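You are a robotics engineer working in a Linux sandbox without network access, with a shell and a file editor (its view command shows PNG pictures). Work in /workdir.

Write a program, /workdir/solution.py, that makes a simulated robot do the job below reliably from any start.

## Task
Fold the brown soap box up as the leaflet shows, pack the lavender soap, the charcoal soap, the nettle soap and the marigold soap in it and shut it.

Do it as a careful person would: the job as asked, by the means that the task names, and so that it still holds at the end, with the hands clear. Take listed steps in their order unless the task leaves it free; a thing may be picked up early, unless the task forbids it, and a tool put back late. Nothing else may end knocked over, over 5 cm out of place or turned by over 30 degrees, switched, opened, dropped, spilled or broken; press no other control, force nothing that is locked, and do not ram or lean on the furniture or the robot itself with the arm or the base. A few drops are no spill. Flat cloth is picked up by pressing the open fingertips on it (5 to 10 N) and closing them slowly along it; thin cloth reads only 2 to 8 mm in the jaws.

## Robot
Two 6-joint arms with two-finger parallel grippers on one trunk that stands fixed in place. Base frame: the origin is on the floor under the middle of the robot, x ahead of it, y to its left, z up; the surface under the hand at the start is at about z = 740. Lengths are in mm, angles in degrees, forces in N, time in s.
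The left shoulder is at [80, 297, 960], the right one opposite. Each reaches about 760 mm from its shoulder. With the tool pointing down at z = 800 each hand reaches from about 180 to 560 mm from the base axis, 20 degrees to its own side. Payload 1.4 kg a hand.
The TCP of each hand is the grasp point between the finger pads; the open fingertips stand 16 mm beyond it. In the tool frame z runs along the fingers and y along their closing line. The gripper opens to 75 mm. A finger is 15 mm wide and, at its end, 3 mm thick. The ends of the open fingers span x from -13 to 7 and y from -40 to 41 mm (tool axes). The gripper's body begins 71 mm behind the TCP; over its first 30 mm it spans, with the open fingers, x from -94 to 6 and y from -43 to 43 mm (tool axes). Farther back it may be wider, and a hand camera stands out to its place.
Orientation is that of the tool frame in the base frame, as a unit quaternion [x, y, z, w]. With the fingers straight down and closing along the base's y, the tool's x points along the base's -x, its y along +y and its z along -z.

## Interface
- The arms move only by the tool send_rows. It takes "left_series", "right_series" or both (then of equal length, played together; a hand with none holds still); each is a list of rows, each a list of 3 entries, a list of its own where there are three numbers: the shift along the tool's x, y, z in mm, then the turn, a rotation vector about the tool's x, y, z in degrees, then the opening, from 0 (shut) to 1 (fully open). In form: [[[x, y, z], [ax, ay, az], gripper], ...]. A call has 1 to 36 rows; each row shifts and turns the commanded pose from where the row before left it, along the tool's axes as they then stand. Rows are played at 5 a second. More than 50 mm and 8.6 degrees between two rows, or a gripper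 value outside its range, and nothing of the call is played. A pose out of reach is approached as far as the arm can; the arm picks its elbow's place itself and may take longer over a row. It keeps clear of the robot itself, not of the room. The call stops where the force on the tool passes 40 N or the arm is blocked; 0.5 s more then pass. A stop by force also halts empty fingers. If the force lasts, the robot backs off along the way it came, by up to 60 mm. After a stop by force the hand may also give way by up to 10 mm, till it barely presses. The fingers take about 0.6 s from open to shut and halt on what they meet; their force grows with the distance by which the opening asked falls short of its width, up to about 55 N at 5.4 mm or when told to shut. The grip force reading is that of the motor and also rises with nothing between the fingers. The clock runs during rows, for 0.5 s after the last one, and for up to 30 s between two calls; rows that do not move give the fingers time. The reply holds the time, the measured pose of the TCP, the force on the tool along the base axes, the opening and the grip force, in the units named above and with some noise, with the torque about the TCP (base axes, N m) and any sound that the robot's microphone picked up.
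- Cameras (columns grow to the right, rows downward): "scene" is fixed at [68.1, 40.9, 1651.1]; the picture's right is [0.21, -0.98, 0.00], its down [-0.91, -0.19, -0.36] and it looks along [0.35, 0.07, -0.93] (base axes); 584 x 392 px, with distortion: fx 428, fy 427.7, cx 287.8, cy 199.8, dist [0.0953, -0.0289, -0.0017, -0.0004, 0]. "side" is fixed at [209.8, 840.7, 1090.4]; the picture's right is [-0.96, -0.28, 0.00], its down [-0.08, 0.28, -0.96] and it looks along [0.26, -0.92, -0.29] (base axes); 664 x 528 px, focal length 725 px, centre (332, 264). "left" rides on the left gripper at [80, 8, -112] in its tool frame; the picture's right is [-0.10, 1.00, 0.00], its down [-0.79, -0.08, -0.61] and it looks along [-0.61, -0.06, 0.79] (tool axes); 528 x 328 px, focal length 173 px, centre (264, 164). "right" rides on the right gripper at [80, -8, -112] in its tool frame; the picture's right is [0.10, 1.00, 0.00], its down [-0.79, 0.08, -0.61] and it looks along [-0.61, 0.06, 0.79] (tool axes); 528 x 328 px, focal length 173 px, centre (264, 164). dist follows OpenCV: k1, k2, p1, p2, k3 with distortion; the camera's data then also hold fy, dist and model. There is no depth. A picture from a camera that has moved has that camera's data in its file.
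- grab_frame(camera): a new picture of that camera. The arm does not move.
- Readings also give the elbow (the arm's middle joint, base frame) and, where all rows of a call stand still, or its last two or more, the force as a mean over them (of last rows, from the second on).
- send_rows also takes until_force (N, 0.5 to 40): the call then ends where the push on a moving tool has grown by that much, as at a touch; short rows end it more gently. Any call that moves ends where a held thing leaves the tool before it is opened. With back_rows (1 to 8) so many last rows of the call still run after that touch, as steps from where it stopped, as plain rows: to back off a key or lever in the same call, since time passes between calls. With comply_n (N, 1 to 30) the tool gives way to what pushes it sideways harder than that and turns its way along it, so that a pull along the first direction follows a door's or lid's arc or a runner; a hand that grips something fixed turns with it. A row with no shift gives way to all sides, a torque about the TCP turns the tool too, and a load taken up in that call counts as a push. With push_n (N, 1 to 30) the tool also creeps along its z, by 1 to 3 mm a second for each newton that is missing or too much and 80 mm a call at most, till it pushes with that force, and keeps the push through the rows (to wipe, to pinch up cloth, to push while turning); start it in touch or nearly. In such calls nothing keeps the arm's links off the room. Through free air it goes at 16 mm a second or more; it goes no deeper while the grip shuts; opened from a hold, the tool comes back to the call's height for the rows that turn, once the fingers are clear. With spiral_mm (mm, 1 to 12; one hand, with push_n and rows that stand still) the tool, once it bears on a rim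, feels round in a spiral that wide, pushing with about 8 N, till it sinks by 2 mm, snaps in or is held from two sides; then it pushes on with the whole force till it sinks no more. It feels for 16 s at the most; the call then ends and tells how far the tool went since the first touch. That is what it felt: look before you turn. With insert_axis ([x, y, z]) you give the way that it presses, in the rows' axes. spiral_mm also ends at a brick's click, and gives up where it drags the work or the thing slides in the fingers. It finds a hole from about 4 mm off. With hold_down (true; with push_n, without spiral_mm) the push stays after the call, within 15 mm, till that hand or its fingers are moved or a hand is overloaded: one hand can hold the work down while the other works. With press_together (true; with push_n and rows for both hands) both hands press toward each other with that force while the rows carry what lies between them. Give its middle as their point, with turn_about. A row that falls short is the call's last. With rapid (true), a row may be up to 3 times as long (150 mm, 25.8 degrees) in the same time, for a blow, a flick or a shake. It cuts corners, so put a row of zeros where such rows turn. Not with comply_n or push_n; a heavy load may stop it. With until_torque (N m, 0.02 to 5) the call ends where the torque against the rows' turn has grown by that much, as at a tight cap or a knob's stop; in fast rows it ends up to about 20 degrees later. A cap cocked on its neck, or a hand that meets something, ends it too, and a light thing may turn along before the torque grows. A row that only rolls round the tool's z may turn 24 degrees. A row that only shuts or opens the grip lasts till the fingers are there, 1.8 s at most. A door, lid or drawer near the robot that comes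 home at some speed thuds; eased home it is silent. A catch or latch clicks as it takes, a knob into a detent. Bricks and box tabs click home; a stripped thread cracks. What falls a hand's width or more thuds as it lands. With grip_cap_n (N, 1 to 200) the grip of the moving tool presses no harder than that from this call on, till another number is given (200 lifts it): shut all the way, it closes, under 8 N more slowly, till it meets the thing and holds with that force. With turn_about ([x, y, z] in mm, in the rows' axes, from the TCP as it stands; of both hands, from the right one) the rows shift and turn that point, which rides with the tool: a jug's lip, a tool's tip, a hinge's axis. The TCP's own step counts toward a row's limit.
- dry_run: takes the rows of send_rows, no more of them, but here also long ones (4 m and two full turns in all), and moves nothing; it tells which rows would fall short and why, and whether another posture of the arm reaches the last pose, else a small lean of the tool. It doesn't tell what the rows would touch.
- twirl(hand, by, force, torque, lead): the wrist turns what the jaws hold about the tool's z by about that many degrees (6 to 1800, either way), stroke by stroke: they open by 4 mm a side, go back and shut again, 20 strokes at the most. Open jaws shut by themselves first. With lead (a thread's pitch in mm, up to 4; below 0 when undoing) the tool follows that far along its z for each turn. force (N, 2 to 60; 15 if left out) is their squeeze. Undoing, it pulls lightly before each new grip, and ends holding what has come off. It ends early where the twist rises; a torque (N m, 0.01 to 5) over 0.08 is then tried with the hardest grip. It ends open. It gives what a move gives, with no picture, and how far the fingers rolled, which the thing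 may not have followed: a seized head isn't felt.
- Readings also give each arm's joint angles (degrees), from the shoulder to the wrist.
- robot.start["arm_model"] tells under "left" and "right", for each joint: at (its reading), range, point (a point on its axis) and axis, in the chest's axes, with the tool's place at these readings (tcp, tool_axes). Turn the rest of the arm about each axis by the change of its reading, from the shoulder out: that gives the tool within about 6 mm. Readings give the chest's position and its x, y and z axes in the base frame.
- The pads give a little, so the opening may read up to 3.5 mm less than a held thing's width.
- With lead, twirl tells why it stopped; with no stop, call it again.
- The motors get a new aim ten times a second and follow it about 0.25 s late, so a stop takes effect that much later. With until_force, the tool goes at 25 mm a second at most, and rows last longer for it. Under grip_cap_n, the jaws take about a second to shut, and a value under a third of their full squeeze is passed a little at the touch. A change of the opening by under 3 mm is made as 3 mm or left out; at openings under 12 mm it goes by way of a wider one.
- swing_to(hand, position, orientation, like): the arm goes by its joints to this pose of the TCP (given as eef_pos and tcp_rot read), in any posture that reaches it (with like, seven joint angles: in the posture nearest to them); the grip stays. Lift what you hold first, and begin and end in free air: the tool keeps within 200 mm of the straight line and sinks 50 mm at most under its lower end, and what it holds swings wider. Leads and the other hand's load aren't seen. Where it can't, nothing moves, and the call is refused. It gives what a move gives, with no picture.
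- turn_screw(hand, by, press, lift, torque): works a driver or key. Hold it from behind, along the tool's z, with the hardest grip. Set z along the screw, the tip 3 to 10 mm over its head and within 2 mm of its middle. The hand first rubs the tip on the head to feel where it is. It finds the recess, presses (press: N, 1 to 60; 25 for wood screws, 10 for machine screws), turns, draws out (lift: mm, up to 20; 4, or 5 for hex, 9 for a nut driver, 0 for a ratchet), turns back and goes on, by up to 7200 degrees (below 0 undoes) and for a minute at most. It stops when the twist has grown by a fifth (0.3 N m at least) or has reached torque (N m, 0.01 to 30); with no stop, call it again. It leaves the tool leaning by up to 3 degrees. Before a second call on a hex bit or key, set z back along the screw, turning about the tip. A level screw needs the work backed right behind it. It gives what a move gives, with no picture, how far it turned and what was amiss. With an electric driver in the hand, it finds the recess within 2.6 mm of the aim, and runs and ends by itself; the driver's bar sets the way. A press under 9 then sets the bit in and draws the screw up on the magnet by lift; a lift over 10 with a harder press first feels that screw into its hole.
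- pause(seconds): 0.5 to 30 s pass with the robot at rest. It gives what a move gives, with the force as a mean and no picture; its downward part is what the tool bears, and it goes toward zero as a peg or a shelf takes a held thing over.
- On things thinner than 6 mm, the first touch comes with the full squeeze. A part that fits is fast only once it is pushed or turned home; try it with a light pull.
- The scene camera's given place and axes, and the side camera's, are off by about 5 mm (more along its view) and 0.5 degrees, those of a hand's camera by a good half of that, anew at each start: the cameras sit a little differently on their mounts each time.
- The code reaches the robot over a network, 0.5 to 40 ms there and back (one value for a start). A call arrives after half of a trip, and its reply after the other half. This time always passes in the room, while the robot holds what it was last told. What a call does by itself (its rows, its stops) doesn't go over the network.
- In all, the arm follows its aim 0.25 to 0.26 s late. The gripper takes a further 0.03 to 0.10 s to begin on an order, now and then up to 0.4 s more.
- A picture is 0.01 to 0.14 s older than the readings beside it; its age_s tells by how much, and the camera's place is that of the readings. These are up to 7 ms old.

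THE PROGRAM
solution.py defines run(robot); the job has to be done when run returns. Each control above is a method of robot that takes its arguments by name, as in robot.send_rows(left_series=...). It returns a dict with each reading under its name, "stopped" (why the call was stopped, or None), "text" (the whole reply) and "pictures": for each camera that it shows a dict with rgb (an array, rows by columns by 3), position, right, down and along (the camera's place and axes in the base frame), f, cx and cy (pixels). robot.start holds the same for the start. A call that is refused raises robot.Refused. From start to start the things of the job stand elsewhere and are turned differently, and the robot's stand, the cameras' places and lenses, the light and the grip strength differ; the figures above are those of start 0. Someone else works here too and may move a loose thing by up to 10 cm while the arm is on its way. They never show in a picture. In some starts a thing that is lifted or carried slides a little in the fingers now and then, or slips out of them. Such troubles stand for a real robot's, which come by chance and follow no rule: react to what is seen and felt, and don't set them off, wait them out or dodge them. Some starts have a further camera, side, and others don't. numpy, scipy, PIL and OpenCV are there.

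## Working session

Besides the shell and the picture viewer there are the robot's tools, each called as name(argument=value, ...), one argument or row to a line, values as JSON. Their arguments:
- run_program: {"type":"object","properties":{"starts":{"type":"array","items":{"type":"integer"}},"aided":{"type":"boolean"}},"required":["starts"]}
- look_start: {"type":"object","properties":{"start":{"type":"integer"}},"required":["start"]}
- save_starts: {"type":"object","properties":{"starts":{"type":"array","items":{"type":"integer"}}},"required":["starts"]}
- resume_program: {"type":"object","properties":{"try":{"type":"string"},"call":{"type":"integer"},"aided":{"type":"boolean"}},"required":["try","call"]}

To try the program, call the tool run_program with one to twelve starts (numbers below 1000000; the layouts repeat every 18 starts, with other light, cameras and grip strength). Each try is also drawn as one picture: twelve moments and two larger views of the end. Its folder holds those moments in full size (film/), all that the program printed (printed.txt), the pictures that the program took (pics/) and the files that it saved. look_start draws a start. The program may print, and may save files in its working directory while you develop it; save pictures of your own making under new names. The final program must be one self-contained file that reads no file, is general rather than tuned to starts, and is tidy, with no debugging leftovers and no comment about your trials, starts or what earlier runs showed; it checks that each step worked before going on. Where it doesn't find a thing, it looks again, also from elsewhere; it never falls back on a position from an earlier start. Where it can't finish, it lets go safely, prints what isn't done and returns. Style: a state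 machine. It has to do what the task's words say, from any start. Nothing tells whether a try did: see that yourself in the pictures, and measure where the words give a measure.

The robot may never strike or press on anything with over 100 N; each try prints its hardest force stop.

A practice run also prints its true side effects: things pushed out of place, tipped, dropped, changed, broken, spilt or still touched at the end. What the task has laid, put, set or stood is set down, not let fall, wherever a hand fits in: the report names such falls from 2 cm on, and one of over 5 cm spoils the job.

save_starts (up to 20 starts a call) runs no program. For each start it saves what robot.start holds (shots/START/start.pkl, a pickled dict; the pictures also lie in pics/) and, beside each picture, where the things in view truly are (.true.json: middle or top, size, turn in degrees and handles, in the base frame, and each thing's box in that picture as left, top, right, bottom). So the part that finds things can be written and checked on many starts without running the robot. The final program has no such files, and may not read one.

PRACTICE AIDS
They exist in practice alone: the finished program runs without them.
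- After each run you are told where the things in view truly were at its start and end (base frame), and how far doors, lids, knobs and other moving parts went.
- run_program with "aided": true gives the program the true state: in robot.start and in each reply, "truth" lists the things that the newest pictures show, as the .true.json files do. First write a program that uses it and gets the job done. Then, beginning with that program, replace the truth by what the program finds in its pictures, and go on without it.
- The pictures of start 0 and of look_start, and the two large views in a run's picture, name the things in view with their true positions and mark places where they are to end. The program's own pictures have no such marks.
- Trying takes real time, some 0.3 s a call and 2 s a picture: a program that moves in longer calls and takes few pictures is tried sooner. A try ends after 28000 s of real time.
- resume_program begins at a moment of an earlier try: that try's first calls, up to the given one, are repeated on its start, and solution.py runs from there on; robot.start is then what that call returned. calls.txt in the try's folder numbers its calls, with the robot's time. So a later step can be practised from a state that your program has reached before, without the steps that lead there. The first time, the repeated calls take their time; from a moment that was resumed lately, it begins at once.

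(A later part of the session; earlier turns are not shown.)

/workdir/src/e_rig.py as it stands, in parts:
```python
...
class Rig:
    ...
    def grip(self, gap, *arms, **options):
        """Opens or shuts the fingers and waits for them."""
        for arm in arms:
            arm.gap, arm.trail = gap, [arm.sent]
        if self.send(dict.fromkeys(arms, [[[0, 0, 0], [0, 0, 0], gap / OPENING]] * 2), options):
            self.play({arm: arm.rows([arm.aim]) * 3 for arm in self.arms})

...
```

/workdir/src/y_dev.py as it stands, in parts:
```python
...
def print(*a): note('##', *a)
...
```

run_program(
  starts=[132,133,134,135,136,137,138,139,140,141,142,143],
)

```text
start 132: the program ran to its end; ended at 1074 s after 714 calls; force stops 0; side effects: none; picture: runs/115_start132/film.png
truly, at the start (base frame, mm): brown soap box middle [381.0, -82.0, 741.0], turned -84.0 degrees; lavender soap middle [304.0, 191.0, 752.0], turned 119.0 degrees; brown soap box inside top [383.0, -81.0, 743.0], turned -84.0 degrees; charcoal soap middle [579.0, 151.0, 752.0], turned -146.0 degrees; nettle soap middle [301.0, -306.0, 752.0], turned 77.0 degrees; marigold soap middle [401.0, -291.0, 752.0], turned 10.0 degrees; brown soap box right side middle [393.0, -192.0, 741.0], turned to 0.0 degrees (shut 90.0, open 0.0); brown soap box right front ear middle [299.0, -202.0, 741.0], turned to 0.0 degrees (shut 90.0, open 0.0); brown soap box front wall middle [288.0, -92.0, 741.0], turned to -0.0 degrees (shut 90.0, open 0.0); brown soap box wall top middle [265.0, -95.0, 741.0], turned to 0.0 degrees (shut 90.0, open 0.0); brown soap box right back ear middle [486.0, -181.0, 741.0], turned to 0.0 degrees (shut 90.0, open 0.0); brown soap box left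 front ear middle [274.0, 18.0, 741.0], turned to 0.0 degrees (shut 90.0, open 0.0); brown soap box inner wall middle [243.0, -97.0, 741.0], turned to 0.0 degrees (shut 90.0, open 0.0); brown soap box left side middle [368.0, 29.0, 741.0], turned to 0.0 degrees (shut 90.0, open 0.0); brown soap box back wall middle [474.0, -71.0, 741.0], turned to -0.0 degrees (shut 90.0, open 0.0); brown soap box right lid wing middle [576.0, -162.0, 741.0], turned to 0.0 degrees (shut 90.0, open 0.0)
truly, at the end (base frame, mm): brown soap box middle [349.0, -68.0, 741.0], turned -90.0 degrees; lavender soap middle [384.0, -25.0, 755.0], turned 90.0 degrees; brown soap box inside top [351.0, -68.0, 743.0], turned -90.0 degrees; charcoal soap middle [325.0, -28.0, 755.0], turned 90.0 degrees; nettle soap middle [382.0, -113.0, 755.0], turned 89.0 degrees; marigold soap middle [323.0, -110.0, 755.0], turned 88.0 degrees; gift crate middle [408.0, 350.0, 756.0], turned -90.0 degrees; brown soap box right side middle [348.0, -159.0, 761.0], turned to 89.4 degrees (shut 90.0, open 0.0); brown soap box right lid wing middle [353.0, -155.0, 763.0], turned to 87.1 degrees (shut 90.0, open 0.0); brown soap box right front ear middle [277.0, -134.0, 761.0], turned to 89.5 degrees (shut 90.0, open 0.0); brown soap box right back ear middle [419.0, -137.0, 761.0], turned to 90.1 degrees (shut 90.0, open 0.0); brown soap box wall top middle [278.0, -67.0, 781.0], turned to 87.1 degrees (shut 90.0, open 0.0); brown soap box lid middle [355.0, -68.0, 778.0], turned to 94.8 degrees (shut 90.0, open 0.0); brown soap box inner wall middle [282.0, -67.0, 762.0], turned to 91.8 degrees (shut 90.0, open 0.0); brown soap box front wall middle [274.0, -67.0, 761.0], turned to 89.2 degrees (shut 90.0,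 open 0.0); brown soap box lid flap middle [286.0, -67.0, 759.0], turned to 84.8 degrees (shut 90.0, open 0.0)
truly, parts that move: brown soap box right side turns from 90 (shut) to 0 (open) degrees: 0 at the start, 0 to 160.5 on the way, 89.4 at the end; brown soap box right front ear turns from 90 (shut) to 0 (open) degrees: 0 at the start, -75.4 to 158.9 on the way, 89.5 at the end; brown soap box front wall turns from 90 (shut) to 0 (open) degrees: -0 at the start, -0 to 91.5 on the way, 89.2 at the end; brown soap box wall top turns from 90 (shut) to 0 (open) degrees: 0 at the start, -0.4 to 97.5 on the way, 87.1 at the end; brown soap box right back ear turns from 90 (shut) to 0 (open) degrees: 0 at the start, -75.4 to 172 on the way, 90.1 at the end; brown soap box left front ear turns from 90 (shut) to 0 (open) degrees: 0 at the start, -78.8 to 156.3 on the way, 89.5 at the end; brown soap box inner wall turns from 90 (shut) to 0 (open) degrees: 0 at the start, -1 to 119.8 on the way, 91.8 at the end; brown soap box left side turns from 90 (shut) to 0 (open) degrees: 0 at the start, 0 to 161.3 on the way, 89.8 at the end
The box is folded, packed and shut.

start 133: the program ran to its end; ended at 1181 s after 788 calls; force stops 2, the hardest at 40 N; side effects: none; picture: runs/115_start133/film.png
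truly, at the start (base frame, mm): brown soap box middle [480.0, 54.0, 741.0], turned -174.0 degrees; lavender soap middle [309.0, 242.0, 752.0], turned -157.0 degrees; brown soap box inside top [480.0, 53.0, 743.0], turned -174.0 degrees; charcoal soap middle [455.0, 288.0, 752.0], turned -12.0 degrees; nettle soap middle [211.0, -300.0, 752.0], turned 32.0 degrees; marigold soap middle [367.0, -282.0, 752.0], turned 99.0 degrees; brown soap box right front ear middle [359.0, 137.0, 741.0], turned to 0.0 degrees (shut 90.0, open 0.0); brown soap box right side middle [369.0, 43.0, 741.0], turned to 0.0 degrees (shut 90.0, open 0.0); brown soap box right lid wing middle [398.0, -140.0, 741.0], turned to 0.0 degrees (shut 90.0, open 0.0); brown soap box front wall middle [470.0, 148.0, 741.0], turned to -0.0 degrees (shut 90.0, open 0.0); brown soap box wall top middle [467.0, 170.0, 741.0], turned to 0.0 degrees (shut 90.0, open 0.0); brown soap box right back ear middle [379.0, -50.0, 741.0], turned to 0.0 degrees (shut 90.0, open 0.0); brown soap box inner wall middle [465.0, 193.0, 741.0], turned to 0.0 degrees (shut 90.0, open 0.0); brown soap box back wall middle [489.0, -39.0, 741.0], turned to -0.0 degrees (shut 90.0, open 0.0); brown soap box lid middle [499.0, -127.0, 741.0], turned to 0.0 degrees (shut 90.0, open 0.0); brown soap box lid flap middle [507.0, -210.0, 741.0], turned to 0.0 degrees (shut 90.0, open 0.0)
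truly, at the end (base frame, mm): brown soap box middle [348.0, -8.0, 741.0], turned -88.0 degrees; lavender soap middle [380.0, 34.0, 755.0], turned 92.0 degrees; brown soap box inside top [350.0, -8.0, 743.0], turned -88.0 degrees; charcoal soap middle [323.0, 34.0, 755.0], turned -88.0 degrees; nettle soap middle [383.0, -50.0, 755.0], turned 91.0 degrees; marigold soap middle [323.0, -50.0, 755.0], turned -89.0 degrees; gift crate middle [308.0, 450.0, 756.0], turned -90.0 degrees; brown soap box right side middle [351.0, -99.0, 761.0], turned to 89.9 degrees (shut 90.0, open 0.0); brown soap box right lid wing middle [355.0, -95.0, 766.0], turned to 87.1 degrees (shut 90.0, open 0.0); brown soap box left side middle [346.0, 84.0, 761.0], turned to 89.9 degrees (shut 90.0, open 0.0); brown soap box left lid wing middle [350.0, 80.0, 766.0], turned to 87.1 degrees (shut 90.0, open 0.0); brown soap box right front ear middle [279.0, -77.0, 761.0], turned to 89.5 degrees (shut 90.0, open 0.0); brown soap box left front ear middle [275.0, 57.0, 761.0], turned to 89.5 degrees (shut 90.0, open 0.0); brown soap box right back ear middle [421.0, -75.0, 761.0], turned to 89.3 degrees (shut 90.0, open 0.0); brown soap box left back ear middle [417.0, 63.0, 761.0], turned to 89.3 degrees (shut 90.0, open 0.0); brown soap box wall top middle [277.0, -10.0, 781.0], turned to 86.7 degrees (shut 90.0, open 0.0)
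truly, parts that move: brown soap box right front ear turns from 90 (shut) to 0 (open) degrees: 0 at the start, -78.9 to 157.5 on the way, 89.5 at the end; brown soap box right side turns from 90 (shut) to 0 (open) degrees: 0 at the start, -0.1 to 161.4 on the way, 89.9 at the end; brown soap box right lid wing turns from 90 (shut) to 0 (open) degrees: 0 at the start, -0.6 to 112.6 on the way, 87.1 at the end; brown soap box front wall turns from 90 (shut) to 0 (open) degrees: -0 at the start, -0.8 to 91.2 on the way, 89.2 at the end; brown soap box wall top turns from 90 (shut) to 0 (open) degrees: 0 at the start, -1.1 to 98.5 on the way, 86.7 at the end; brown soap box right back ear turns from 90 (shut) to 0 (open) degrees: 0 at the start, -78.9 to 172.1 on the way, 89.3 at the end; brown soap box inner wall turns from 90 (shut) to 0 (open) degrees: 0 at the start, -0.9 to 120.1 on the way, 92.2 at the end; brown soap box back wall turns from 90 (shut) to 0 (open) degrees: -0 at the start, -0 to 88.5 on the way, 88.5 at the end
Trouble in turning: a pose is out of reach
Trouble in raising sides: stopped in row 4 (right hand): the force on the tool passed its limit at 40 N
Trouble in raising sides: stopped in row 7 (right hand): the force on the tool passed its limit at 40 N
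The box is folded, packed and shut.

start 134: the program ran to its end; ended at 991 s after 648 calls; force stops 0; side effects: none; picture: runs/115_start134/film.png
truly, at the start (base frame, mm): brown soap box middle [430.0, -37.0, 741.0], turned -90.0 degrees; lavender soap middle [280.0, 205.0, 752.0], turned -60.0 degrees; brown soap box inside top [432.0, -37.0, 743.0], turned -90.0 degrees; charcoal soap middle [502.0, 205.0, 752.0], turned 122.0 degrees; nettle soap middle [463.0, -238.0, 752.0], turned 69.0 degrees; marigold soap middle [357.0, -229.0, 752.0], turned 113.0 degrees; brown soap box right front ear middle [335.0, -148.0, 741.0], turned to 0.0 degrees (shut 90.0, open 0.0); brown soap box right side middle [430.0, -148.0, 741.0], turned to 0.0 degrees (shut 90.0, open 0.0); brown soap box front wall middle [336.0, -37.0, 741.0], turned to -0.0 degrees (shut 90.0, open 0.0); brown soap box wall top middle [313.0, -37.0, 741.0], turned to 0.0 degrees (shut 90.0, open 0.0); brown soap box inner wall middle [291.0, -37.0, 741.0], turned to 0.0 degrees (shut 90.0, open 0.0); brown soap box right back ear middle [523.0, -148.0, 741.0], turned to 0.0 degrees (shut 90.0, open 0.0); brown soap box left front ear middle [335.0, 74.0, 741.0], turned to 0.0 degrees (shut 90.0, open 0.0); brown soap box back wall middle [524.0, -37.0, 741.0], turned to -0.0 degrees (shut 90.0, open 0.0); brown soap box left side middle [430.0, 74.0, 741.0], turned to 0.0 degrees (shut 90.0, open 0.0); brown soap box right lid wing middle [615.0, -138.0, 741.0], turned to 0.0 degrees (shut 90.0, open 0.0)
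truly, at the end (base frame, mm): brown soap box middle [355.0, -25.0, 741.0], turned -89.0 degrees; lavender soap middle [391.0, 18.0, 755.0], turned -88.0 degrees; brown soap box inside top [357.0, -25.0, 743.0], turned -89.0 degrees; charcoal soap middle [332.0, 17.0, 755.0], turned 92.0 degrees; nettle soap middle [391.0, -66.0, 755.0], turned 92.0 degrees; marigold soap middle [331.0, -68.0, 755.0], turned -89.0 degrees; gift crate middle [408.0, 400.0, 756.0], turned -90.0 degrees; brown soap box right side middle [358.0, -116.0, 761.0], turned to 90.0 degrees (shut 90.0, open 0.0); brown soap box right lid wing middle [362.0, -112.0, 763.0], turned to 87.2 degrees (shut 90.0, open 0.0); brown soap box right front ear middle [286.0, -94.0, 761.0], turned to 89.5 degrees (shut 90.0, open 0.0); brown soap box left side middle [353.0, 67.0, 761.0], turned to 90.1 degrees (shut 90.0, open 0.0); brown soap box left lid wing middle [358.0, 63.0, 763.0], turned to 87.2 degrees (shut 90.0, open 0.0); brown soap box right back ear middle [428.0, -92.0, 761.0], turned to 89.3 degrees (shut 90.0, open 0.0); brown soap box left front ear middle [283.0, 41.0, 761.0], turned to 89.5 degrees (shut 90.0, open 0.0); brown soap box wall top middle [284.0, -27.0, 781.0], turned to 87.6 degrees (shut 90.0, open 0.0); brown soap box inner wall middle [288.0, -26.0, 762.0], turned to 91.4 degrees (shut 90.0, open 0.0)
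truly, parts that move: brown soap box right front ear turns from 90 (shut) to 0 (open) degrees: 0 at the start, -76.5 to 160.2 on the way, 89.5 at the end; brown soap box right side turns from 90 (shut) to 0 (open) degrees: 0 at the start, 0 to 160.6 on the way, 90 at the end; brown soap box front wall turns from 90 (shut) to 0 (open) degrees: -0 at the start, -0 to 91.1 on the way, 89.2 at the end; brown soap box wall top turns from 90 (shut) to 0 (open) degrees: 0 at the start, 0 to 98.4 on the way, 87.6 at the end; brown soap box inner wall turns from 90 (shut) to 0 (open) degrees: 0 at the start, -1.4 to 119.4 on the way, 91.4 at the end; brown soap box right back ear turns from 90 (shut) to 0 (open) degrees: 0 at the start, -76.4 to 172.1 on the way, 89.3 at the end; brown soap box left front ear turns from 90 (shut) to 0 (open) degrees: 0 at the start, -78.9 to 159.9 on the way, 89.5 at the end; brown soap box back wall turns from 90 (shut) to 0 (open) degrees: -0 at the start, -0.1 to 88.8 on the way, 87.8 at the end
The box is folded, packed and shut.

start 135: the program ran to its end; ended at 1063 s after 699 calls; force stops 0; side effects: none; picture: runs/115_start135/film.png
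truly, at the start (base frame, mm): brown soap box middle [374.0, 34.0, 741.0], turned -86.0 degrees; lavender soap middle [606.0, 240.0, 752.0], turned -57.0 degrees; brown soap box inside top [376.0, 34.0, 743.0], turned -86.0 degrees; charcoal soap middle [328.0, 259.0, 752.0], turned 31.0 degrees; nettle soap middle [360.0, -174.0, 752.0], turned 147.0 degrees; marigold soap middle [561.0, -206.0, 752.0], turned 85.0 degrees; brown soap box left side middle [366.0, 145.0, 741.0], turned to 0.0 degrees (shut 90.0, open 0.0); brown soap box left front ear middle [271.0, 138.0, 741.0], turned to 0.0 degrees (shut 90.0, open 0.0); brown soap box left back ear middle [459.0, 151.0, 741.0], turned to 0.0 degrees (shut 90.0, open 0.0); brown soap box right front ear middle [287.0, -84.0, 741.0], turned to 0.0 degrees (shut 90.0, open 0.0); brown soap box front wall middle [280.0, 27.0, 741.0], turned to -0.0 degrees (shut 90.0, open 0.0); brown soap box wall top middle [258.0, 26.0, 741.0], turned to -0.0 degrees (shut 90.0, open 0.0); brown soap box inner wall middle [235.0, 24.0, 741.0], turned to -0.0 degrees (shut 90.0, open 0.0); brown soap box right side middle [382.0, -77.0, 741.0], turned to 0.0 degrees (shut 90.0, open 0.0); brown soap box back wall middle [467.0, 41.0, 741.0], turned to -0.0 degrees (shut 90.0, open 0.0); brown soap box left lid wing middle [551.0, 149.0, 741.0], turned to 0.0 degrees (shut 90.0, open 0.0)
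truly, at the end (base frame, mm): brown soap box middle [362.0, 6.0, 741.0], turned -95.0 degrees; lavender soap middle [403.0, 45.0, 755.0], turned -94.0 degrees; brown soap box inside top [364.0, 6.0, 743.0], turned -95.0 degrees; charcoal soap middle [343.0, 48.0, 755.0], turned -95.0 degrees; nettle soap middle [393.0, -39.0, 755.0], turned -95.0 degrees; marigold soap middle [334.0, -36.0, 755.0], turned -95.0 degrees; gift crate middle [408.0, 450.0, 756.0], turned -90.0 degrees; brown soap box left side middle [370.0, 98.0, 761.0], turned to 89.9 degrees (shut 90.0, open 0.0); brown soap box left lid wing middle [374.0, 93.0, 768.0], turned to 87.2 degrees (shut 90.0, open 0.0); brown soap box left front ear middle [297.0, 80.0, 761.0], turned to 89.5 degrees (shut 90.0, open 0.0); brown soap box right side middle [354.0, -85.0, 761.0], turned to 89.9 degrees (shut 90.0, open 0.0); brown soap box right lid wing middle [359.0, -81.0, 768.0], turned to 87.2 degrees (shut 90.0, open 0.0); brown soap box right front ear middle [286.0, -54.0, 761.0], turned to 89.5 degrees (shut 90.0, open 0.0); brown soap box left back ear middle [439.0, 69.0, 761.0], turned to 89.3 degrees (shut 90.0, open 0.0); brown soap box wall top middle [291.0, 13.0, 781.0], turned to 87.7 degrees (shut 90.0, open 0.0); brown soap box right back ear middle [427.0, -69.0, 761.0], turned to 89.3 degrees (shut 90.0, open 0.0)
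truly, parts that move: brown soap box left side turns from 90 (shut) to 0 (open) degrees: 0 at the start, 0 to 161.5 on the way, 89.9 at the end; brown soap box left front ear turns from 90 (shut) to 0 (open) degrees: 0 at the start, -78.9 to 160.2 on the way, 89.5 at the end; brown soap box left back ear turns from 90 (shut) to 0 (open) degrees: 0 at the start, -78.8 to 172 on the way, 89.3 at the end; brown soap box right front ear turns from 90 (shut) to 0 (open) degrees: 0 at the start, -78.9 to 156 on the way, 89.5 at the end; brown soap box front wall turns from 90 (shut) to 0 (open) degrees: -0 at the start, -0 to 91.2 on the way, 89.2 at the end; brown soap box wall top turns from 90 (shut) to 0 (open) degrees: -0 at the start, -0.3 to 98.4 on the way, 87.7 at the end; brown soap box inner wall turns from 90 (shut) to 0 (open) degrees: -0 at the start, -1.7 to 119.9 on the way, 91.3 at the end; brown soap box right side turns from 90 (shut) to 0 (open) degrees: 0 at the start, 0 to 161.2 on the way, 89.9 at the end
The box is folded, packed and shut.

start 136: the program ran to its end; ended at 1049 s after 691 calls; force stops 0; side effects: none; picture: runs/115_start136/film.png
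truly, at the start (base frame, mm): brown soap box middle [312.0, -22.0, 741.0], turned -102.0 degrees; lavender soap middle [292.0, 223.0, 752.0], turned 30.0 degrees; brown soap box inside top [314.0, -23.0, 743.0], turned -102.0 degrees; charcoal soap middle [417.0, 204.0, 752.0], turned -22.0 degrees; nettle soap middle [445.0, -217.0, 752.0], turned -42.0 degrees; marigold soap middle [310.0, -324.0, 752.0], turned 60.0 degrees; brown soap box left side middle [336.0, 86.0, 741.0], turned to 0.0 degrees (shut 90.0, open 0.0); brown soap box right back ear middle [380.0, -151.0, 741.0], turned to 0.0 degrees (shut 90.0, open 0.0); brown soap box left front ear middle [243.0, 106.0, 741.0], turned to 0.0 degrees (shut 90.0, open 0.0); brown soap box right side middle [289.0, -131.0, 741.0], turned to 0.0 degrees (shut 90.0, open 0.0); brown soap box left back ear middle [427.0, 66.0, 741.0], turned to 0.0 degrees (shut 90.0, open 0.0); brown soap box front wall middle [221.0, -3.0, 741.0], turned to -0.0 degrees (shut 90.0, open 0.0); brown soap box back wall middle [404.0, -42.0, 741.0], turned to -0.0 degrees (shut 90.0, open 0.0); brown soap box wall top middle [198.0, 2.0, 741.0], turned to 0.0 degrees (shut 90.0, open 0.0); brown soap box right lid wing middle [471.0, -161.0, 741.0], turned to 0.0 degrees (shut 90.0, open 0.0); brown soap box inner wall middle [176.0, 7.0, 741.0], turned to 0.0 degrees (shut 90.0, open 0.0)
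truly, at the end (base frame, mm): brown soap box middle [346.0, 1.0, 741.0], turned -88.0 degrees; lavender soap middle [383.0, 43.0, 755.0], turned -88.0 degrees; brown soap box inside top [348.0, 1.0, 743.0], turned -88.0 degrees; charcoal soap middle [323.0, 42.0, 755.0], turned -88.0 degrees; nettle soap middle [382.0, -44.0, 755.0], turned 92.0 degrees; marigold soap middle [324.0, -43.0, 755.0], turned 91.0 degrees; gift crate middle [308.0, 400.0, 756.0], turned -90.0 degrees; brown soap box right side middle [349.0, -91.0, 761.0], turned to 89.9 degrees (shut 90.0, open 0.0); brown soap box left side middle [344.0, 92.0, 761.0], turned to 91.4 degrees (shut 90.0, open 0.0); brown soap box right lid wing middle [353.0, -87.0, 764.0], turned to 87.2 degrees (shut 90.0, open 0.0); brown soap box left lid wing middle [348.0, 89.0, 764.0], turned to 87.4 degrees (shut 90.0, open 0.0); brown soap box right front ear middle [277.0, -68.0, 761.0], turned to 89.5 degrees (shut 90.0, open 0.0); brown soap box left front ear middle [274.0, 66.0, 760.0], turned to 89.5 degrees (shut 90.0, open 0.0); brown soap box left back ear middle [415.0, 72.0, 760.0], turned to 89.4 degrees (shut 90.0, open 0.0); brown soap box right back ear middle [419.0, -66.0, 761.0], turned to 89.3 degrees (shut 90.0, open 0.0); brown soap box wall top middle [275.0, -1.0, 781.0], turned to 87.6 degrees (shut 90.0, open 0.0)
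truly, parts that move: brown soap box left side turns from 90 (shut) to 0 (open) degrees: 0 at the start, -0.1 to 161.3 on the way, 91.4 at the end; brown soap box right back ear turns from 90 (shut) to 0 (open) degrees: 0 at the start, -78.9 to 172.1 on the way, 89.3 at the end; brown soap box left front ear turns from 90 (shut) to 0 (open) degrees: 0 at the start, -78.9 to 160.1 on the way, 89.5 at the end; brown soap box right side turns from 90 (shut) to 0 (open) degrees: 0 at the start, -0.1 to 161.4 on the way, 89.9 at the end; brown soap box left back ear turns from 90 (shut) to 0 (open) degrees: 0 at the start, -78.9 to 172.1 on the way, 89.4 at the end; brown soap box front wall turns from 90 (shut) to 0 (open) degrees: -0 at the start, -0 to 91.4 on the way, 89.2 at the end; brown soap box back wall turns from 90 (shut) to 0 (open) degrees: -0 at the start, -0.1 to 90.7 on the way, 87.9 at the end; brown soap box wall top turns from 90 (shut) to 0 (open) degrees: 0 at the start, -0.2 to 97.9 on the way, 87.6 at the end
The box is folded, packed and shut.

start 137: the program ran to its end; ended at 1130 s after 750 calls; force stops 0; side effects: none; picture: runs/115_start137/film.png
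truly, at the start (base frame, mm): brown soap box middle [378.0, -70.0, 741.0], turned -77.0 degrees; lavender soap middle [262.0, 114.0, 752.0], turned 147.0 degrees; brown soap box inside top [380.0, -70.0, 743.0], turned -77.0 degrees; charcoal soap middle [362.0, 155.0, 752.0], turned -5.0 degrees; nettle soap middle [229.0, -262.0, 752.0], turned -96.0 degrees; marigold soap middle [381.0, -272.0, 752.0], turned -113.0 degrees; brown soap box right front ear middle [312.0, -200.0, 741.0], turned to 0.0 degrees (shut 90.0, open 0.0); brown soap box right side middle [404.0, -178.0, 741.0], turned to 0.0 degrees (shut 90.0, open 0.0); brown soap box front wall middle [287.0, -92.0, 741.0], turned to -0.0 degrees (shut 90.0, open 0.0); brown soap box wall top middle [265.0, -97.0, 741.0], turned to 0.0 degrees (shut 90.0, open 0.0); brown soap box left front ear middle [260.0, 16.0, 741.0], turned to 0.0 degrees (shut 90.0, open 0.0); brown soap box inner wall middle [243.0, -103.0, 741.0], turned to 0.0 degrees (shut 90.0, open 0.0); brown soap box left side middle [353.0, 38.0, 741.0], turned to 0.0 degrees (shut 90.0, open 0.0); brown soap box right back ear middle [495.0, -156.0, 741.0], turned to 0.0 degrees (shut 90.0, open 0.0); brown soap box back wall middle [470.0, -48.0, 741.0], turned to -0.0 degrees (shut 90.0, open 0.0); brown soap box left back ear middle [443.0, 59.0, 741.0], turned to 0.0 degrees (shut 90.0, open 0.0)
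truly, at the end (base frame, mm): brown soap box middle [338.0, -28.0, 741.0], turned -89.0 degrees; lavender soap middle [373.0, 15.0, 755.0], turned 91.0 degrees; brown soap box inside top [340.0, -27.0, 743.0], turned -89.0 degrees; charcoal soap middle [313.0, 18.0, 755.0], turned -89.0 degrees; nettle soap middle [374.0, -72.0, 755.0], turned -90.0 degrees; marigold soap middle [316.0, -68.0, 755.0], turned -89.0 degrees; gift crate middle [358.0, 350.0, 756.0], turned -90.0 degrees; brown soap box right side middle [340.0, -119.0, 761.0], turned to 88.9 degrees (shut 90.0, open 0.0); brown soap box right lid wing middle [344.0, -115.0, 766.0], turned to 86.9 degrees (shut 90.0, open 0.0); brown soap box right front ear middle [268.0, -96.0, 761.0], turned to 89.5 degrees (shut 90.0, open 0.0); brown soap box right back ear middle [410.0, -96.0, 761.0], turned to 90.4 degrees (shut 90.0, open 0.0); brown soap box left side middle [337.0, 64.0, 761.0], turned to 89.9 degrees (shut 90.0, open 0.0); brown soap box left lid wing middle [342.0, 60.0, 766.0], turned to 87.1 degrees (shut 90.0, open 0.0); brown soap box wall top middle [267.0, -28.0, 781.0], turned to 86.4 degrees (shut 90.0, open 0.0); brown soap box lid middle [345.0, -27.0, 780.0], turned to 92.6 degrees (shut 90.0, open 0.0); brown soap box lid flap middle [275.0, -28.0, 764.0], turned to 86.9 degrees (shut 90.0, open 0.0)
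truly, parts that move: brown soap box right front ear turns from 90 (shut) to 0 (open) degrees: 0 at the start, -78.9 to 159.1 on the way, 89.5 at the end; brown soap box right side turns from 90 (shut) to 0 (open) degrees: 0 at the start, 0 to 161.1 on the way, 88.9 at the end; brown soap box front wall turns from 90 (shut) to 0 (open) degrees: -0 at the start, -0 to 91.2 on the way, 89.2 at the end; brown soap box wall top turns from 90 (shut) to 0 (open) degrees: 0 at the start, -0.4 to 97.9 on the way, 86.4 at the end; brown soap box left front ear turns from 90 (shut) to 0 (open) degrees: 0 at the start, -78.9 to 159.4 on the way, 89.5 at the end; brown soap box inner wall turns from 90 (shut) to 0 (open) degrees: 0 at the start, -1.2 to 115.6 on the way, 92.5 at the end; brown soap box left side turns from 90 (shut) to 0 (open) degrees: 0 at the start, -0.1 to 161.2 on the way, 89.9 at the end; brown soap box right back ear turns from 90 (shut) to 0 (open) degrees: 0 at the start, -78.9 to 172.1 on the way, 90.4 at the end
The box is folded, packed and shut.

start 138: the program ran to its end; ended at 1075 s after 713 calls; force stops 0; side effects: none; picture: runs/115_start138/film.png
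truly, at the start (base frame, mm): brown soap box middle [403.0, 58.0, 741.0], turned -128.0 degrees; lavender soap middle [346.0, 275.0, 752.0], turned -130.0 degrees; brown soap box inside top [404.0, 57.0, 743.0], turned -128.0 degrees; charcoal soap middle [451.0, 238.0, 752.0], turned 179.0 degrees; nettle soap middle [301.0, -172.0, 752.0], turned -5.0 degrees; marigold soap middle [476.0, -278.0, 752.0], turned -13.0 degrees; brown soap box left front ear middle [397.0, 204.0, 741.0], turned to 0.0 degrees (shut 90.0, open 0.0); brown soap box right side middle [334.0, -29.0, 741.0], turned to 0.0 degrees (shut 90.0, open 0.0); brown soap box front wall middle [329.0, 116.0, 741.0], turned to -0.0 degrees (shut 90.0, open 0.0); brown soap box wall top middle [311.0, 130.0, 741.0], turned to 0.0 degrees (shut 90.0, open 0.0); brown soap box inner wall middle [293.0, 144.0, 741.0], turned to 0.0 degrees (shut 90.0, open 0.0); brown soap box right back ear middle [407.0, -86.0, 741.0], turned to 0.0 degrees (shut 90.0, open 0.0); brown soap box left side middle [472.0, 146.0, 741.0], turned to 0.0 degrees (shut 90.0, open 0.0); brown soap box right front ear middle [260.0, 30.0, 741.0], turned to 0.0 degrees (shut 90.0, open 0.0); brown soap box right lid wing middle [485.0, -136.0, 741.0], turned to 0.0 degrees (shut 90.0, open 0.0); brown soap box back wall middle [476.0, 0.0, 741.0], turned to -0.0 degrees (shut 90.0, open 0.0)
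truly, at the end (base frame, mm): brown soap box middle [354.0, 22.0, 741.0], turned -90.0 degrees; lavender soap middle [390.0, 66.0, 755.0], turned 90.0 degrees; brown soap box inside top [356.0, 22.0, 743.0], turned -90.0 degrees; charcoal soap middle [328.0, 63.0, 755.0], turned 90.0 degrees; nettle soap middle [389.0, -22.0, 755.0], turned 90.0 degrees; marigold soap middle [331.0, -20.0, 755.0], turned 90.0 degrees; gift crate middle [408.0, 450.0, 756.0], turned -90.0 degrees; brown soap box left side middle [355.0, 113.0, 761.0], turned to 89.9 degrees (shut 90.0, open 0.0); brown soap box left lid wing middle [359.0, 109.0, 766.0], turned to 87.1 degrees (shut 90.0, open 0.0); brown soap box left front ear middle [284.0, 89.0, 761.0], turned to 89.5 degrees (shut 90.0, open 0.0); brown soap box right side middle [354.0, -70.0, 761.0], turned to 89.9 degrees (shut 90.0, open 0.0); brown soap box right lid wing middle [358.0, -66.0, 766.0], turned to 87.2 degrees (shut 90.0, open 0.0); brown soap box left back ear middle [426.0, 91.0, 761.0], turned to 89.3 degrees (shut 90.0, open 0.0); brown soap box right front ear middle [283.0, -45.0, 761.0], turned to 89.5 degrees (shut 90.0, open 0.0); brown soap box wall top middle [283.0, 22.0, 781.0], turned to 87.5 degrees (shut 90.0, open 0.0); brown soap box lid flap middle [292.0, 22.0, 766.0], turned to 86.7 degrees (shut 90.0, open 0.0)
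truly, parts that move: brown soap box left front ear turns from 90 (shut) to 0 (open) degrees: 0 at the start, -75.4 to 161.1 on the way, 89.5 at the end; brown soap box right side turns from 90 (shut) to 0 (open) degrees: 0 at the start, -0.1 to 161.3 on the way, 89.9 at the end; brown soap box front wall turns from 90 (shut) to 0 (open) degrees: -0 at the start, -0 to 91.3 on the way, 89.2 at the end; brown soap box wall top turns from 90 (shut) to 0 (open) degrees: 0 at the start, 0 to 97.4 on the way, 87.5 at the end; brown soap box inner wall turns from 90 (shut) to 0 (open) degrees: 0 at the start, -2 to 120.1 on the way, 91.4 at the end; brown soap box right back ear turns from 90 (shut) to 0 (open) degrees: 0 at the start, -78.9 to 172 on the way, 89.3 at the end; brown soap box left side turns from 90 (shut) to 0 (open) degrees: 0 at the start, -0.1 to 160.6 on the way, 89.9 at the end; brown soap box right front ear turns from 90 (shut) to 0 (open) degrees: 0 at the start, -78.9 to 155.3 on the way, 89.5 at the end
Trouble in clearing: stopped in row 1 (left hand): the held thing left the tool; the commanded pose is now the measured one
The box is folded, packed and shut.

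start 139: the program ran to its end; ended at 1028 s after 672 calls; force stops 0; side effects: none; picture: runs/115_start139/film.png
truly, at the start (base frame, mm): brown soap box middle [420.0, 43.0, 741.0], turned -100.0 degrees; lavender soap middle [356.0, 259.0, 752.0], turned -73.0 degrees; brown soap box inside top [422.0, 43.0, 743.0], turned -100.0 degrees; charcoal soap middle [474.0, 243.0, 752.0], turned 45.0 degrees; nettle soap middle [628.0, -188.0, 752.0], turned 109.0 degrees; marigold soap middle [489.0, -209.0, 752.0], turned -65.0 degrees; brown soap box right front ear middle [307.0, -50.0, 741.0], turned to 0.0 degrees (shut 90.0, open 0.0); brown soap box right side middle [401.0, -67.0, 741.0], turned to 0.0 degrees (shut 90.0, open 0.0); brown soap box left front ear middle [346.0, 168.0, 741.0], turned to 0.0 degrees (shut 90.0, open 0.0); brown soap box left side middle [439.0, 152.0, 741.0], turned to 0.0 degrees (shut 90.0, open 0.0); brown soap box front wall middle [328.0, 59.0, 741.0], turned to -0.0 degrees (shut 90.0, open 0.0); brown soap box wall top middle [305.0, 63.0, 741.0], turned to -0.0 degrees (shut 90.0, open 0.0); brown soap box inner wall middle [283.0, 67.0, 741.0], turned to -0.0 degrees (shut 90.0, open 0.0); brown soap box right back ear middle [493.0, -82.0, 741.0], turned to 0.0 degrees (shut 90.0, open 0.0); brown soap box left back ear middle [531.0, 136.0, 741.0], turned to 0.0 degrees (shut 90.0, open 0.0); brown soap box back wall middle [512.0, 27.0, 741.0], turned to -0.0 degrees (shut 90.0, open 0.0)
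truly, at the end (base frame, mm): brown soap box middle [353.0, 36.0, 741.0], turned -90.0 degrees; lavender soap middle [387.0, 83.0, 755.0], turned -89.0 degrees; brown soap box inside top [355.0, 36.0, 743.0], turned -90.0 degrees; charcoal soap middle [327.0, 79.0, 755.0], turned -89.0 degrees; nettle soap middle [393.0, -6.0, 755.0], turned -90.0 degrees; marigold soap middle [332.0, -7.0, 755.0], turned 91.0 degrees; gift crate middle [458.0, 450.0, 756.0], turned -90.0 degrees; brown soap box left side middle [353.0, 128.0, 761.0], turned to 89.9 degrees (shut 90.0, open 0.0); brown soap box left lid wing middle [357.0, 124.0, 766.0], turned to 87.1 degrees (shut 90.0, open 0.0); brown soap box left front ear middle [282.0, 103.0, 761.0], turned to 89.5 degrees (shut 90.0, open 0.0); brown soap box left back ear middle [424.0, 106.0, 761.0], turned to 89.3 degrees (shut 90.0, open 0.0); brown soap box right side middle [354.0, -55.0, 761.0], turned to 90.0 degrees (shut 90.0, open 0.0); brown soap box right lid wing middle [358.0, -51.0, 766.0], turned to 87.2 degrees (shut 90.0, open 0.0); brown soap box wall top middle [282.0, 36.0, 781.0], turned to 85.9 degrees (shut 90.0, open 0.0); brown soap box right front ear middle [283.0, -31.0, 761.0], turned to 89.5 degrees (shut 90.0, open 0.0); brown soap box lid flap middle [290.0, 36.0, 766.0], turned to 86.2 degrees (shut 90.0, open 0.0)
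truly, parts that move: brown soap box right front ear turns from 90 (shut) to 0 (open) degrees: 0 at the start, -78.9 to 160.3 on the way, 89.5 at the end; brown soap box right side turns from 90 (shut) to 0 (open) degrees: 0 at the start, 0 to 161.4 on the way, 90 at the end; brown soap box left front ear turns from 90 (shut) to 0 (open) degrees: 0 at the start, -49 to 160.1 on the way, 89.5 at the end; brown soap box left side turns from 90 (shut) to 0 (open) degrees: 0 at the start, 0 to 153 on the way, 89.9 at the end; brown soap box front wall turns from 90 (shut) to 0 (open) degrees: -0 at the start, -0 to 90.9 on the way, 89.2 at the end; brown soap box wall top turns from 90 (shut) to 0 (open) degrees: -0 at the start, -0 to 98.4 on the way, 85.9 at the end; brown soap box inner wall turns from 90 (shut) to 0 (open) degrees: -0 at the start, -1.6 to 120.4 on the way, 93 at the end; brown soap box right back ear turns from 90 (shut) to 0 (open) degrees: 0 at the start, -78.9 to 172 on the way, 89.3 at the end
The box is folded, packed and shut.

start 140: the program ran to its end; ended at 1086 s after 713 calls; force stops 0; side effects: none; picture: runs/115_start140/film.png
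truly, at the start (base frame, mm): brown soap box middle [372.0, -44.0, 741.0], turned -82.0 degrees; lavender soap middle [393.0, 221.0, 752.0], turned -177.0 degrees; brown soap box inside top [374.0, -44.0, 743.0], turned -82.0 degrees; charcoal soap middle [570.0, 206.0, 752.0], turned -120.0 degrees; nettle soap middle [306.0, -292.0, 752.0], turned 117.0 degrees; marigold soap middle [553.0, -248.0, 752.0], turned -21.0 degrees; brown soap box right front ear middle [293.0, -166.0, 741.0], turned to 0.0 degrees (shut 90.0, open 0.0); brown soap box left front ear middle [263.0, 53.0, 741.0], turned to 0.0 degrees (shut 90.0, open 0.0); brown soap box right side middle [387.0, -154.0, 741.0], turned to 0.0 degrees (shut 90.0, open 0.0); brown soap box left side middle [357.0, 66.0, 741.0], turned to 0.0 degrees (shut 90.0, open 0.0); brown soap box front wall middle [279.0, -56.0, 741.0], turned to -0.0 degrees (shut 90.0, open 0.0); brown soap box wall top middle [256.0, -60.0, 741.0], turned to -0.0 degrees (shut 90.0, open 0.0); brown soap box inner wall middle [234.0, -63.0, 741.0], turned to -0.0 degrees (shut 90.0, open 0.0); brown soap box left back ear middle [449.0, 79.0, 741.0], turned to 0.0 degrees (shut 90.0, open 0.0); brown soap box right back ear middle [479.0, -141.0, 741.0], turned to 0.0 degrees (shut 90.0, open 0.0); brown soap box back wall middle [465.0, -31.0, 741.0], turned to -0.0 degrees (shut 90.0, open 0.0)
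truly, at the end (base frame, mm): brown soap box middle [355.0, -18.0, 741.0], turned -90.0 degrees; lavender soap middle [393.0, 23.0, 755.0], turned 90.0 degrees; brown soap box inside top [357.0, -18.0, 743.0], turned -90.0 degrees; charcoal soap middle [333.0, 22.0, 755.0], turned -87.0 degrees; nettle soap middle [391.0, -64.0, 755.0], turned -89.0 degrees; marigold soap middle [330.0, -64.0, 755.0], turned 90.0 degrees; gift crate middle [408.0, 400.0, 756.0], turned -90.0 degrees; brown soap box right side middle [355.0, -110.0, 761.0], turned to 89.9 degrees (shut 90.0, open 0.0); brown soap box right lid wing middle [358.0, -106.0, 765.0], turned to 87.2 degrees (shut 90.0, open 0.0); brown soap box right front ear middle [284.0, -85.0, 761.0], turned to 89.5 degrees (shut 90.0, open 0.0); brown soap box left side middle [355.0, 73.0, 761.0], turned to 90.0 degrees (shut 90.0, open 0.0); brown soap box left lid wing middle [359.0, 69.0, 765.0], turned to 87.2 degrees (shut 90.0, open 0.0); brown soap box right back ear middle [426.0, -88.0, 761.0], turned to 89.4 degrees (shut 90.0, open 0.0); brown soap box left front ear middle [284.0, 49.0, 761.0], turned to 89.5 degrees (shut 90.0, open 0.0); brown soap box wall top middle [284.0, -18.0, 781.0], turned to 87.6 degrees (shut 90.0, open 0.0); brown soap box lid middle [361.0, -18.0, 779.0], turned to 92.7 degrees (shut 90.0, open 0.0)
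truly, parts that move: brown soap box right front ear turns from 90 (shut) to 0 (open) degrees: 0 at the start, -78.5 to 160.5 on the way, 89.5 at the end; brown soap box left front ear turns from 90 (shut) to 0 (open) degrees: 0 at the start, -78.9 to 154.6 on the way, 89.5 at the end; brown soap box right side turns from 90 (shut) to 0 (open) degrees: 0 at the start, 0 to 160.9 on the way, 89.9 at the end; brown soap box left side turns from 90 (shut) to 0 (open) degrees: 0 at the start, 0 to 161.3 on the way, 90 at the end; brown soap box front wall turns from 90 (shut) to 0 (open) degrees: -0 at the start, -0 to 91.3 on the way, 89.2 at the end; brown soap box wall top turns from 90 (shut) to 0 (open) degrees: -0 at the start, -0 to 98.6 on the way, 87.6 at the end; brown soap box inner wall turns from 90 (shut) to 0 (open) degrees: -0 at the start, -1.3 to 119.7 on the way, 91.4 at the end; brown soap box left back ear turns from 90 (shut) to 0 (open) degrees: 0 at the start, -78.9 to 172.1 on the way, 89.4 at the end
Trouble in packing: the charcoal soap is not in the fingers
The box is folded, packed and shut.

start 141: the program ran to its end; ended at 1020 s after 685 calls; force stops 0; side effects: none; picture: runs/115_start141/film.png
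truly, at the start (base frame, mm): brown soap box middle [414.0, -55.0, 741.0], turned -92.0 degrees; lavender soap middle [320.0, 169.0, 752.0], turned -5.0 degrees; brown soap box inside top [415.0, -55.0, 743.0], turned -92.0 degrees; charcoal soap middle [465.0, 249.0, 752.0], turned -178.0 degrees; nettle soap middle [301.0, -337.0, 752.0], turned 161.0 degrees; marigold soap middle [539.0, -235.0, 752.0], turned -103.0 degrees; brown soap box right side middle [410.0, -166.0, 741.0], turned to 0.0 degrees (shut 90.0, open 0.0); brown soap box right front ear middle [315.0, -163.0, 741.0], turned to 0.0 degrees (shut 90.0, open 0.0); brown soap box right back ear middle [503.0, -169.0, 741.0], turned to 0.0 degrees (shut 90.0, open 0.0); brown soap box left front ear middle [323.0, 59.0, 741.0], turned to 0.0 degrees (shut 90.0, open 0.0); brown soap box front wall middle [320.0, -52.0, 741.0], turned to -0.0 degrees (shut 90.0, open 0.0); brown soap box wall top middle [297.0, -51.0, 741.0], turned to 0.0 degrees (shut 90.0, open 0.0); brown soap box inner wall middle [275.0, -50.0, 741.0], turned to 0.0 degrees (shut 90.0, open 0.0); brown soap box back wall middle [507.0, -58.0, 741.0], turned to -0.0 degrees (shut 90.0, open 0.0); brown soap box left side middle [418.0, 56.0, 741.0], turned to 0.0 degrees (shut 90.0, open 0.0); brown soap box right lid wing middle [595.0, -163.0, 741.0], turned to 0.0 degrees (shut 90.0, open 0.0)
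truly, at the end (base frame, mm): brown soap box middle [348.0, 0.0, 741.0], turned -88.0 degrees; lavender soap middle [383.0, 45.0, 755.0], turned -88.0 degrees; brown soap box inside top [350.0, 0.0, 743.0], turned -88.0 degrees; charcoal soap middle [323.0, 40.0, 755.0], turned 91.0 degrees; nettle soap middle [385.0, -44.0, 755.0], turned -89.0 degrees; marigold soap middle [324.0, -43.0, 755.0], turned -88.0 degrees; gift crate middle [408.0, 400.0, 756.0], turned -90.0 degrees; brown soap box left side middle [346.0, 91.0, 761.0], turned to 89.9 degrees (shut 90.0, open 0.0); brown soap box left lid wing middle [350.0, 88.0, 765.0], turned to 87.2 degrees (shut 90.0, open 0.0); brown soap box right side middle [351.0, -92.0, 761.0], turned to 89.9 degrees (shut 90.0, open 0.0); brown soap box right lid wing middle [356.0, -88.0, 765.0], turned to 87.1 degrees (shut 90.0, open 0.0); brown soap box left front ear middle [275.0, 65.0, 761.0], turned to 89.5 degrees (shut 90.0, open 0.0); brown soap box right front ear middle [280.0, -70.0, 761.0], turned to 89.5 degrees (shut 90.0, open 0.0); brown soap box left back ear middle [417.0, 71.0, 761.0], turned to 89.3 degrees (shut 90.0, open 0.0); brown soap box right back ear middle [422.0, -67.0, 761.0], turned to 89.3 degrees (shut 90.0, open 0.0); brown soap box wall top middle [277.0, -2.0, 781.0], turned to 87.7 degrees (shut 90.0, open 0.0)
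truly, parts that move: brown soap box right side turns from 90 (shut) to 0 (open) degrees: 0 at the start, 0 to 161 on the way, 89.9 at the end; brown soap box right front ear turns from 90 (shut) to 0 (open) degrees: 0 at the start, -78.5 to 156.3 on the way, 89.5 at the end; brown soap box right back ear turns from 90 (shut) to 0 (open) degrees: 0 at the start, -78.5 to 172.1 on the way, 89.3 at the end; brown soap box left front ear turns from 90 (shut) to 0 (open) degrees: 0 at the start, -78.9 to 158.7 on the way, 89.5 at the end; brown soap box front wall turns from 90 (shut) to 0 (open) degrees: -0 at the start, -0 to 91.3 on the way, 89.2 at the end; brown soap box wall top turns from 90 (shut) to 0 (open) degrees: 0 at the start, 0 to 98 on the way, 87.7 at the end; brown soap box inner wall turns from 90 (shut) to 0 (open) degrees: 0 at the start, -0.2 to 119.8 on the way, 91.2 at the end; brown soap box back wall turns from 90 (shut) to 0 (open) degrees: -0 at the start, -0.1 to 88.3 on the way, 85.6 at the end
The box is folded, packed and shut.

start 142: the program ran to its end; ended at 998 s after 662 calls; force stops 0; side effects: none; picture: runs/115_start142/film.png
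truly, at the start (base frame, mm): brown soap box middle [312.0, -43.0, 741.0], turned -79.0 degrees; lavender soap middle [293.0, 192.0, 752.0], turned -60.0 degrees; brown soap box inside top [313.0, -43.0, 743.0], turned -79.0 degrees; charcoal soap middle [437.0, 135.0, 752.0], turned -161.0 degrees; nettle soap middle [385.0, -369.0, 752.0], turned 152.0 degrees; marigold soap middle [402.0, -275.0, 752.0], turned 67.0 degrees; brown soap box right side middle [332.0, -152.0, 741.0], turned to 0.0 degrees (shut 90.0, open 0.0); brown soap box right front ear middle [239.0, -170.0, 741.0], turned to 0.0 degrees (shut 90.0, open 0.0); brown soap box left side middle [291.0, 66.0, 741.0], turned to 0.0 degrees (shut 90.0, open 0.0); brown soap box right back ear middle [424.0, -135.0, 741.0], turned to 0.0 degrees (shut 90.0, open 0.0); brown soap box left front ear middle [197.0, 48.0, 741.0], turned to 0.0 degrees (shut 90.0, open 0.0); brown soap box left back ear middle [382.0, 83.0, 741.0], turned to 0.0 degrees (shut 90.0, open 0.0); brown soap box front wall middle [219.0, -61.0, 741.0], turned to -0.0 degrees (shut 90.0, open 0.0); brown soap box wall top middle [197.0, -65.0, 741.0], turned to 0.0 degrees (shut 90.0, open 0.0); brown soap box back wall middle [404.0, -26.0, 741.0], turned to -0.0 degrees (shut 90.0, open 0.0); brown soap box inner wall middle [175.0, -69.0, 741.0], turned to 0.0 degrees (shut 90.0, open 0.0)
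truly, at the end (base frame, mm): brown soap box middle [351.0, 8.0, 741.0], turned -89.0 degrees; lavender soap middle [385.0, 52.0, 755.0], turned -90.0 degrees; brown soap box inside top [353.0, 8.0, 743.0], turned -89.0 degrees; charcoal soap middle [321.0, 47.0, 755.0], turned 93.0 degrees; nettle soap middle [389.0, -35.0, 755.0], turned -89.0 degrees; marigold soap middle [326.0, -36.0, 755.0], turned 91.0 degrees; gift crate middle [308.0, 350.0, 756.0], turned -90.0 degrees; brown soap box left side middle [350.0, 99.0, 761.0], turned to 89.7 degrees (shut 90.0, open 0.0); brown soap box right side middle [352.0, -84.0, 761.0], turned to 89.6 degrees (shut 90.0, open 0.0); brown soap box left lid wing middle [354.0, 96.0, 763.0], turned to 87.1 degrees (shut 90.0, open 0.0); brown soap box right lid wing middle [357.0, -80.0, 763.0], turned to 87.1 degrees (shut 90.0, open 0.0); brown soap box left front ear middle [279.0, 74.0, 761.0], turned to 89.5 degrees (shut 90.0, open 0.0); brown soap box right front ear middle [281.0, -60.0, 761.0], turned to 89.5 degrees (shut 90.0, open 0.0); brown soap box left back ear middle [421.0, 78.0, 761.0], turned to 89.3 degrees (shut 90.0, open 0.0); brown soap box right back ear middle [423.0, -61.0, 761.0], turned to 89.3 degrees (shut 90.0, open 0.0); brown soap box wall top middle [280.0, 7.0, 781.0], turned to 87.9 degrees (shut 90.0, open 0.0)
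truly, parts that move: brown soap box right side turns from 90 (shut) to 0 (open) degrees: 0 at the start, 0 to 161.1 on the way, 89.6 at the end; brown soap box right front ear turns from 90 (shut) to 0 (open) degrees: 0 at the start, -78.9 to 160.6 on the way, 89.5 at the end; brown soap box left side turns from 90 (shut) to 0 (open) degrees: 0 at the start, 0 to 161.3 on the way, 89.7 at the end; brown soap box right back ear turns from 90 (shut) to 0 (open) degrees: 0 at the start, -78.9 to 172 on the way, 89.3 at the end; brown soap box left front ear turns from 90 (shut) to 0 (open) degrees: 0 at the start, -78.9 to 158.2 on the way, 89.5 at the end; brown soap box left back ear turns from 90 (shut) to 0 (open) degrees: 0 at the start, -78.9 to 172.1 on the way, 89.3 at the end; brown soap box front wall turns from 90 (shut) to 0 (open) degrees: -0 at the start, -0 to 91.2 on the way, 89.2 at the end; brown soap box wall top turns from 90 (shut) to 0 (open) degrees: 0 at the start, 0 to 98 on the way, 87.9 at the end
The box is folded, packed and shut.

start 143: the program ran to its end; ended at 1030 s after 679 calls; force stops 0; side effects: none; picture: runs/115_start143/film.png
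truly, at the start (base frame, mm): brown soap box middle [475.0, -24.0, 741.0], turned -86.0 degrees; lavender soap middle [366.0, 172.0, 752.0], turned 121.0 degrees; brown soap box inside top [477.0, -24.0, 743.0], turned -86.0 degrees; charcoal soap middle [589.0, 178.0, 752.0], turned 157.0 degrees; nettle soap middle [520.0, -225.0, 752.0], turned 0.0 degrees; marigold soap middle [517.0, -344.0, 752.0], turned 93.0 degrees; brown soap box left front ear middle [373.0, 80.0, 741.0], turned to 0.0 degrees (shut 90.0, open 0.0); brown soap box right front ear middle [389.0, -141.0, 741.0], turned to 0.0 degrees (shut 90.0, open 0.0); brown soap box inner wall middle [337.0, -34.0, 741.0], turned to 0.0 degrees (shut 90.0, open 0.0); brown soap box wall top middle [359.0, -32.0, 741.0], turned to 0.0 degrees (shut 90.0, open 0.0); brown soap box front wall middle [382.0, -31.0, 741.0], turned to -0.0 degrees (shut 90.0, open 0.0); brown soap box left side middle [467.0, 87.0, 741.0], turned to 0.0 degrees (shut 90.0, open 0.0); brown soap box right side middle [483.0, -135.0, 741.0], turned to 0.0 degrees (shut 90.0, open 0.0); brown soap box left back ear middle [560.0, 93.0, 741.0], turned to 0.0 degrees (shut 90.0, open 0.0); brown soap box right back ear middle [576.0, -128.0, 741.0], turned to 0.0 degrees (shut 90.0, open 0.0); brown soap box back wall middle [569.0, -17.0, 741.0], turned to -0.0 degrees (shut 90.0, open 0.0)
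truly, at the end (base frame, mm): brown soap box middle [349.0, -27.0, 741.0], turned -87.0 degrees; lavender soap middle [382.0, 16.0, 755.0], turned 93.0 degrees; brown soap box inside top [350.0, -27.0, 743.0], turned -87.0 degrees; charcoal soap middle [320.0, 12.0, 755.0], turned 93.0 degrees; nettle soap middle [384.0, -70.0, 755.0], turned 93.0 degrees; marigold soap middle [324.0, -72.0, 755.0], turned -88.0 degrees; gift crate middle [458.0, 400.0, 756.0], turned -90.0 degrees; brown soap box right side middle [353.0, -119.0, 761.0], turned to 90.0 degrees (shut 90.0, open 0.0); brown soap box right lid wing middle [358.0, -115.0, 764.0], turned to 87.2 degrees (shut 90.0, open 0.0); brown soap box right front ear middle [281.0, -98.0, 761.0], turned to 89.5 degrees (shut 90.0, open 0.0); brown soap box left side middle [344.0, 64.0, 761.0], turned to 90.0 degrees (shut 90.0, open 0.0); brown soap box right back ear middle [423.0, -93.0, 761.0], turned to 89.3 degrees (shut 90.0, open 0.0); brown soap box left lid wing middle [350.0, 60.0, 764.0], turned to 87.2 degrees (shut 90.0, open 0.0); brown soap box wall top middle [278.0, -31.0, 781.0], turned to 86.6 degrees (shut 90.0, open 0.0); brown soap box left front ear middle [275.0, 36.0, 761.0], turned to 89.5 degrees (shut 90.0, open 0.0); brown soap box inner wall middle [282.0, -31.0, 762.0], turned to 92.3 degrees (shut 90.0, open 0.0)
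truly, parts that move: brown soap box left front ear turns from 90 (shut) to 0 (open) degrees: 0 at the start, -78.9 to 157.5 on the way, 89.5 at the end; brown soap box right front ear turns from 90 (shut) to 0 (open) degrees: 0 at the start, -78.9 to 157.7 on the way, 89.5 at the end; brown soap box inner wall turns from 90 (shut) to 0 (open) degrees: 0 at the start, -1.1 to 120.2 on the way, 92.3 at the end; brown soap box wall top turns from 90 (shut) to 0 (open) degrees: 0 at the start, 0 to 98.5 on the way, 86.6 at the end; brown soap box front wall turns from 90 (shut) to 0 (open) degrees: -0 at the start, -0 to 91.1 on the way, 89.2 at the end; brown soap box left side turns from 90 (shut) to 0 (open) degrees: 0 at the start, 0 to 161.2 on the way, 90 at the end; brown soap box right side turns from 90 (shut) to 0 (open) degrees: 0 at the start, 0 to 161 on the way, 90 at the end; brown soap box left back ear turns from 90 (shut) to 0 (open) degrees: 0 at the start, -78.9 to 172 on the way, 89.3 at the end
Trouble in packing: the lavender soap is not in the fingers
The box is folded, packed and shut.
```

```bash
cd /workdir
ls runs/115_start132 runs/115_start132/film; python3 -c "
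from PIL import Image
print(Image.open('runs/115_start132/film.png').size)"; tail -4 runs/115_start132/calls.txt; ls runs/115_start132/pics | tail -8
```

```text
runs/115_start132:
calls.txt
film
film.png
pics
printed.txt
solution.py

runs/115_start132/film:
00_0s.png
01_63s.png
02_248s.png
03_396s.png
04_546s.png
05_677s.png
06_719s.png
07_752s.png
08_786s.png
09_904s.png
10_1021s.png
11_1074s.png
(1280, 1000)
711 1059.0 s grab_frame
712 1061.8 s send_rows
713 1061.8 s grab_frame
714 1074.3 s grab_frame
752_left.json
752_left.png
753_right.json
753_right.png
755_scene.json
755_scene.png
756_scene.json
756_scene.png
```

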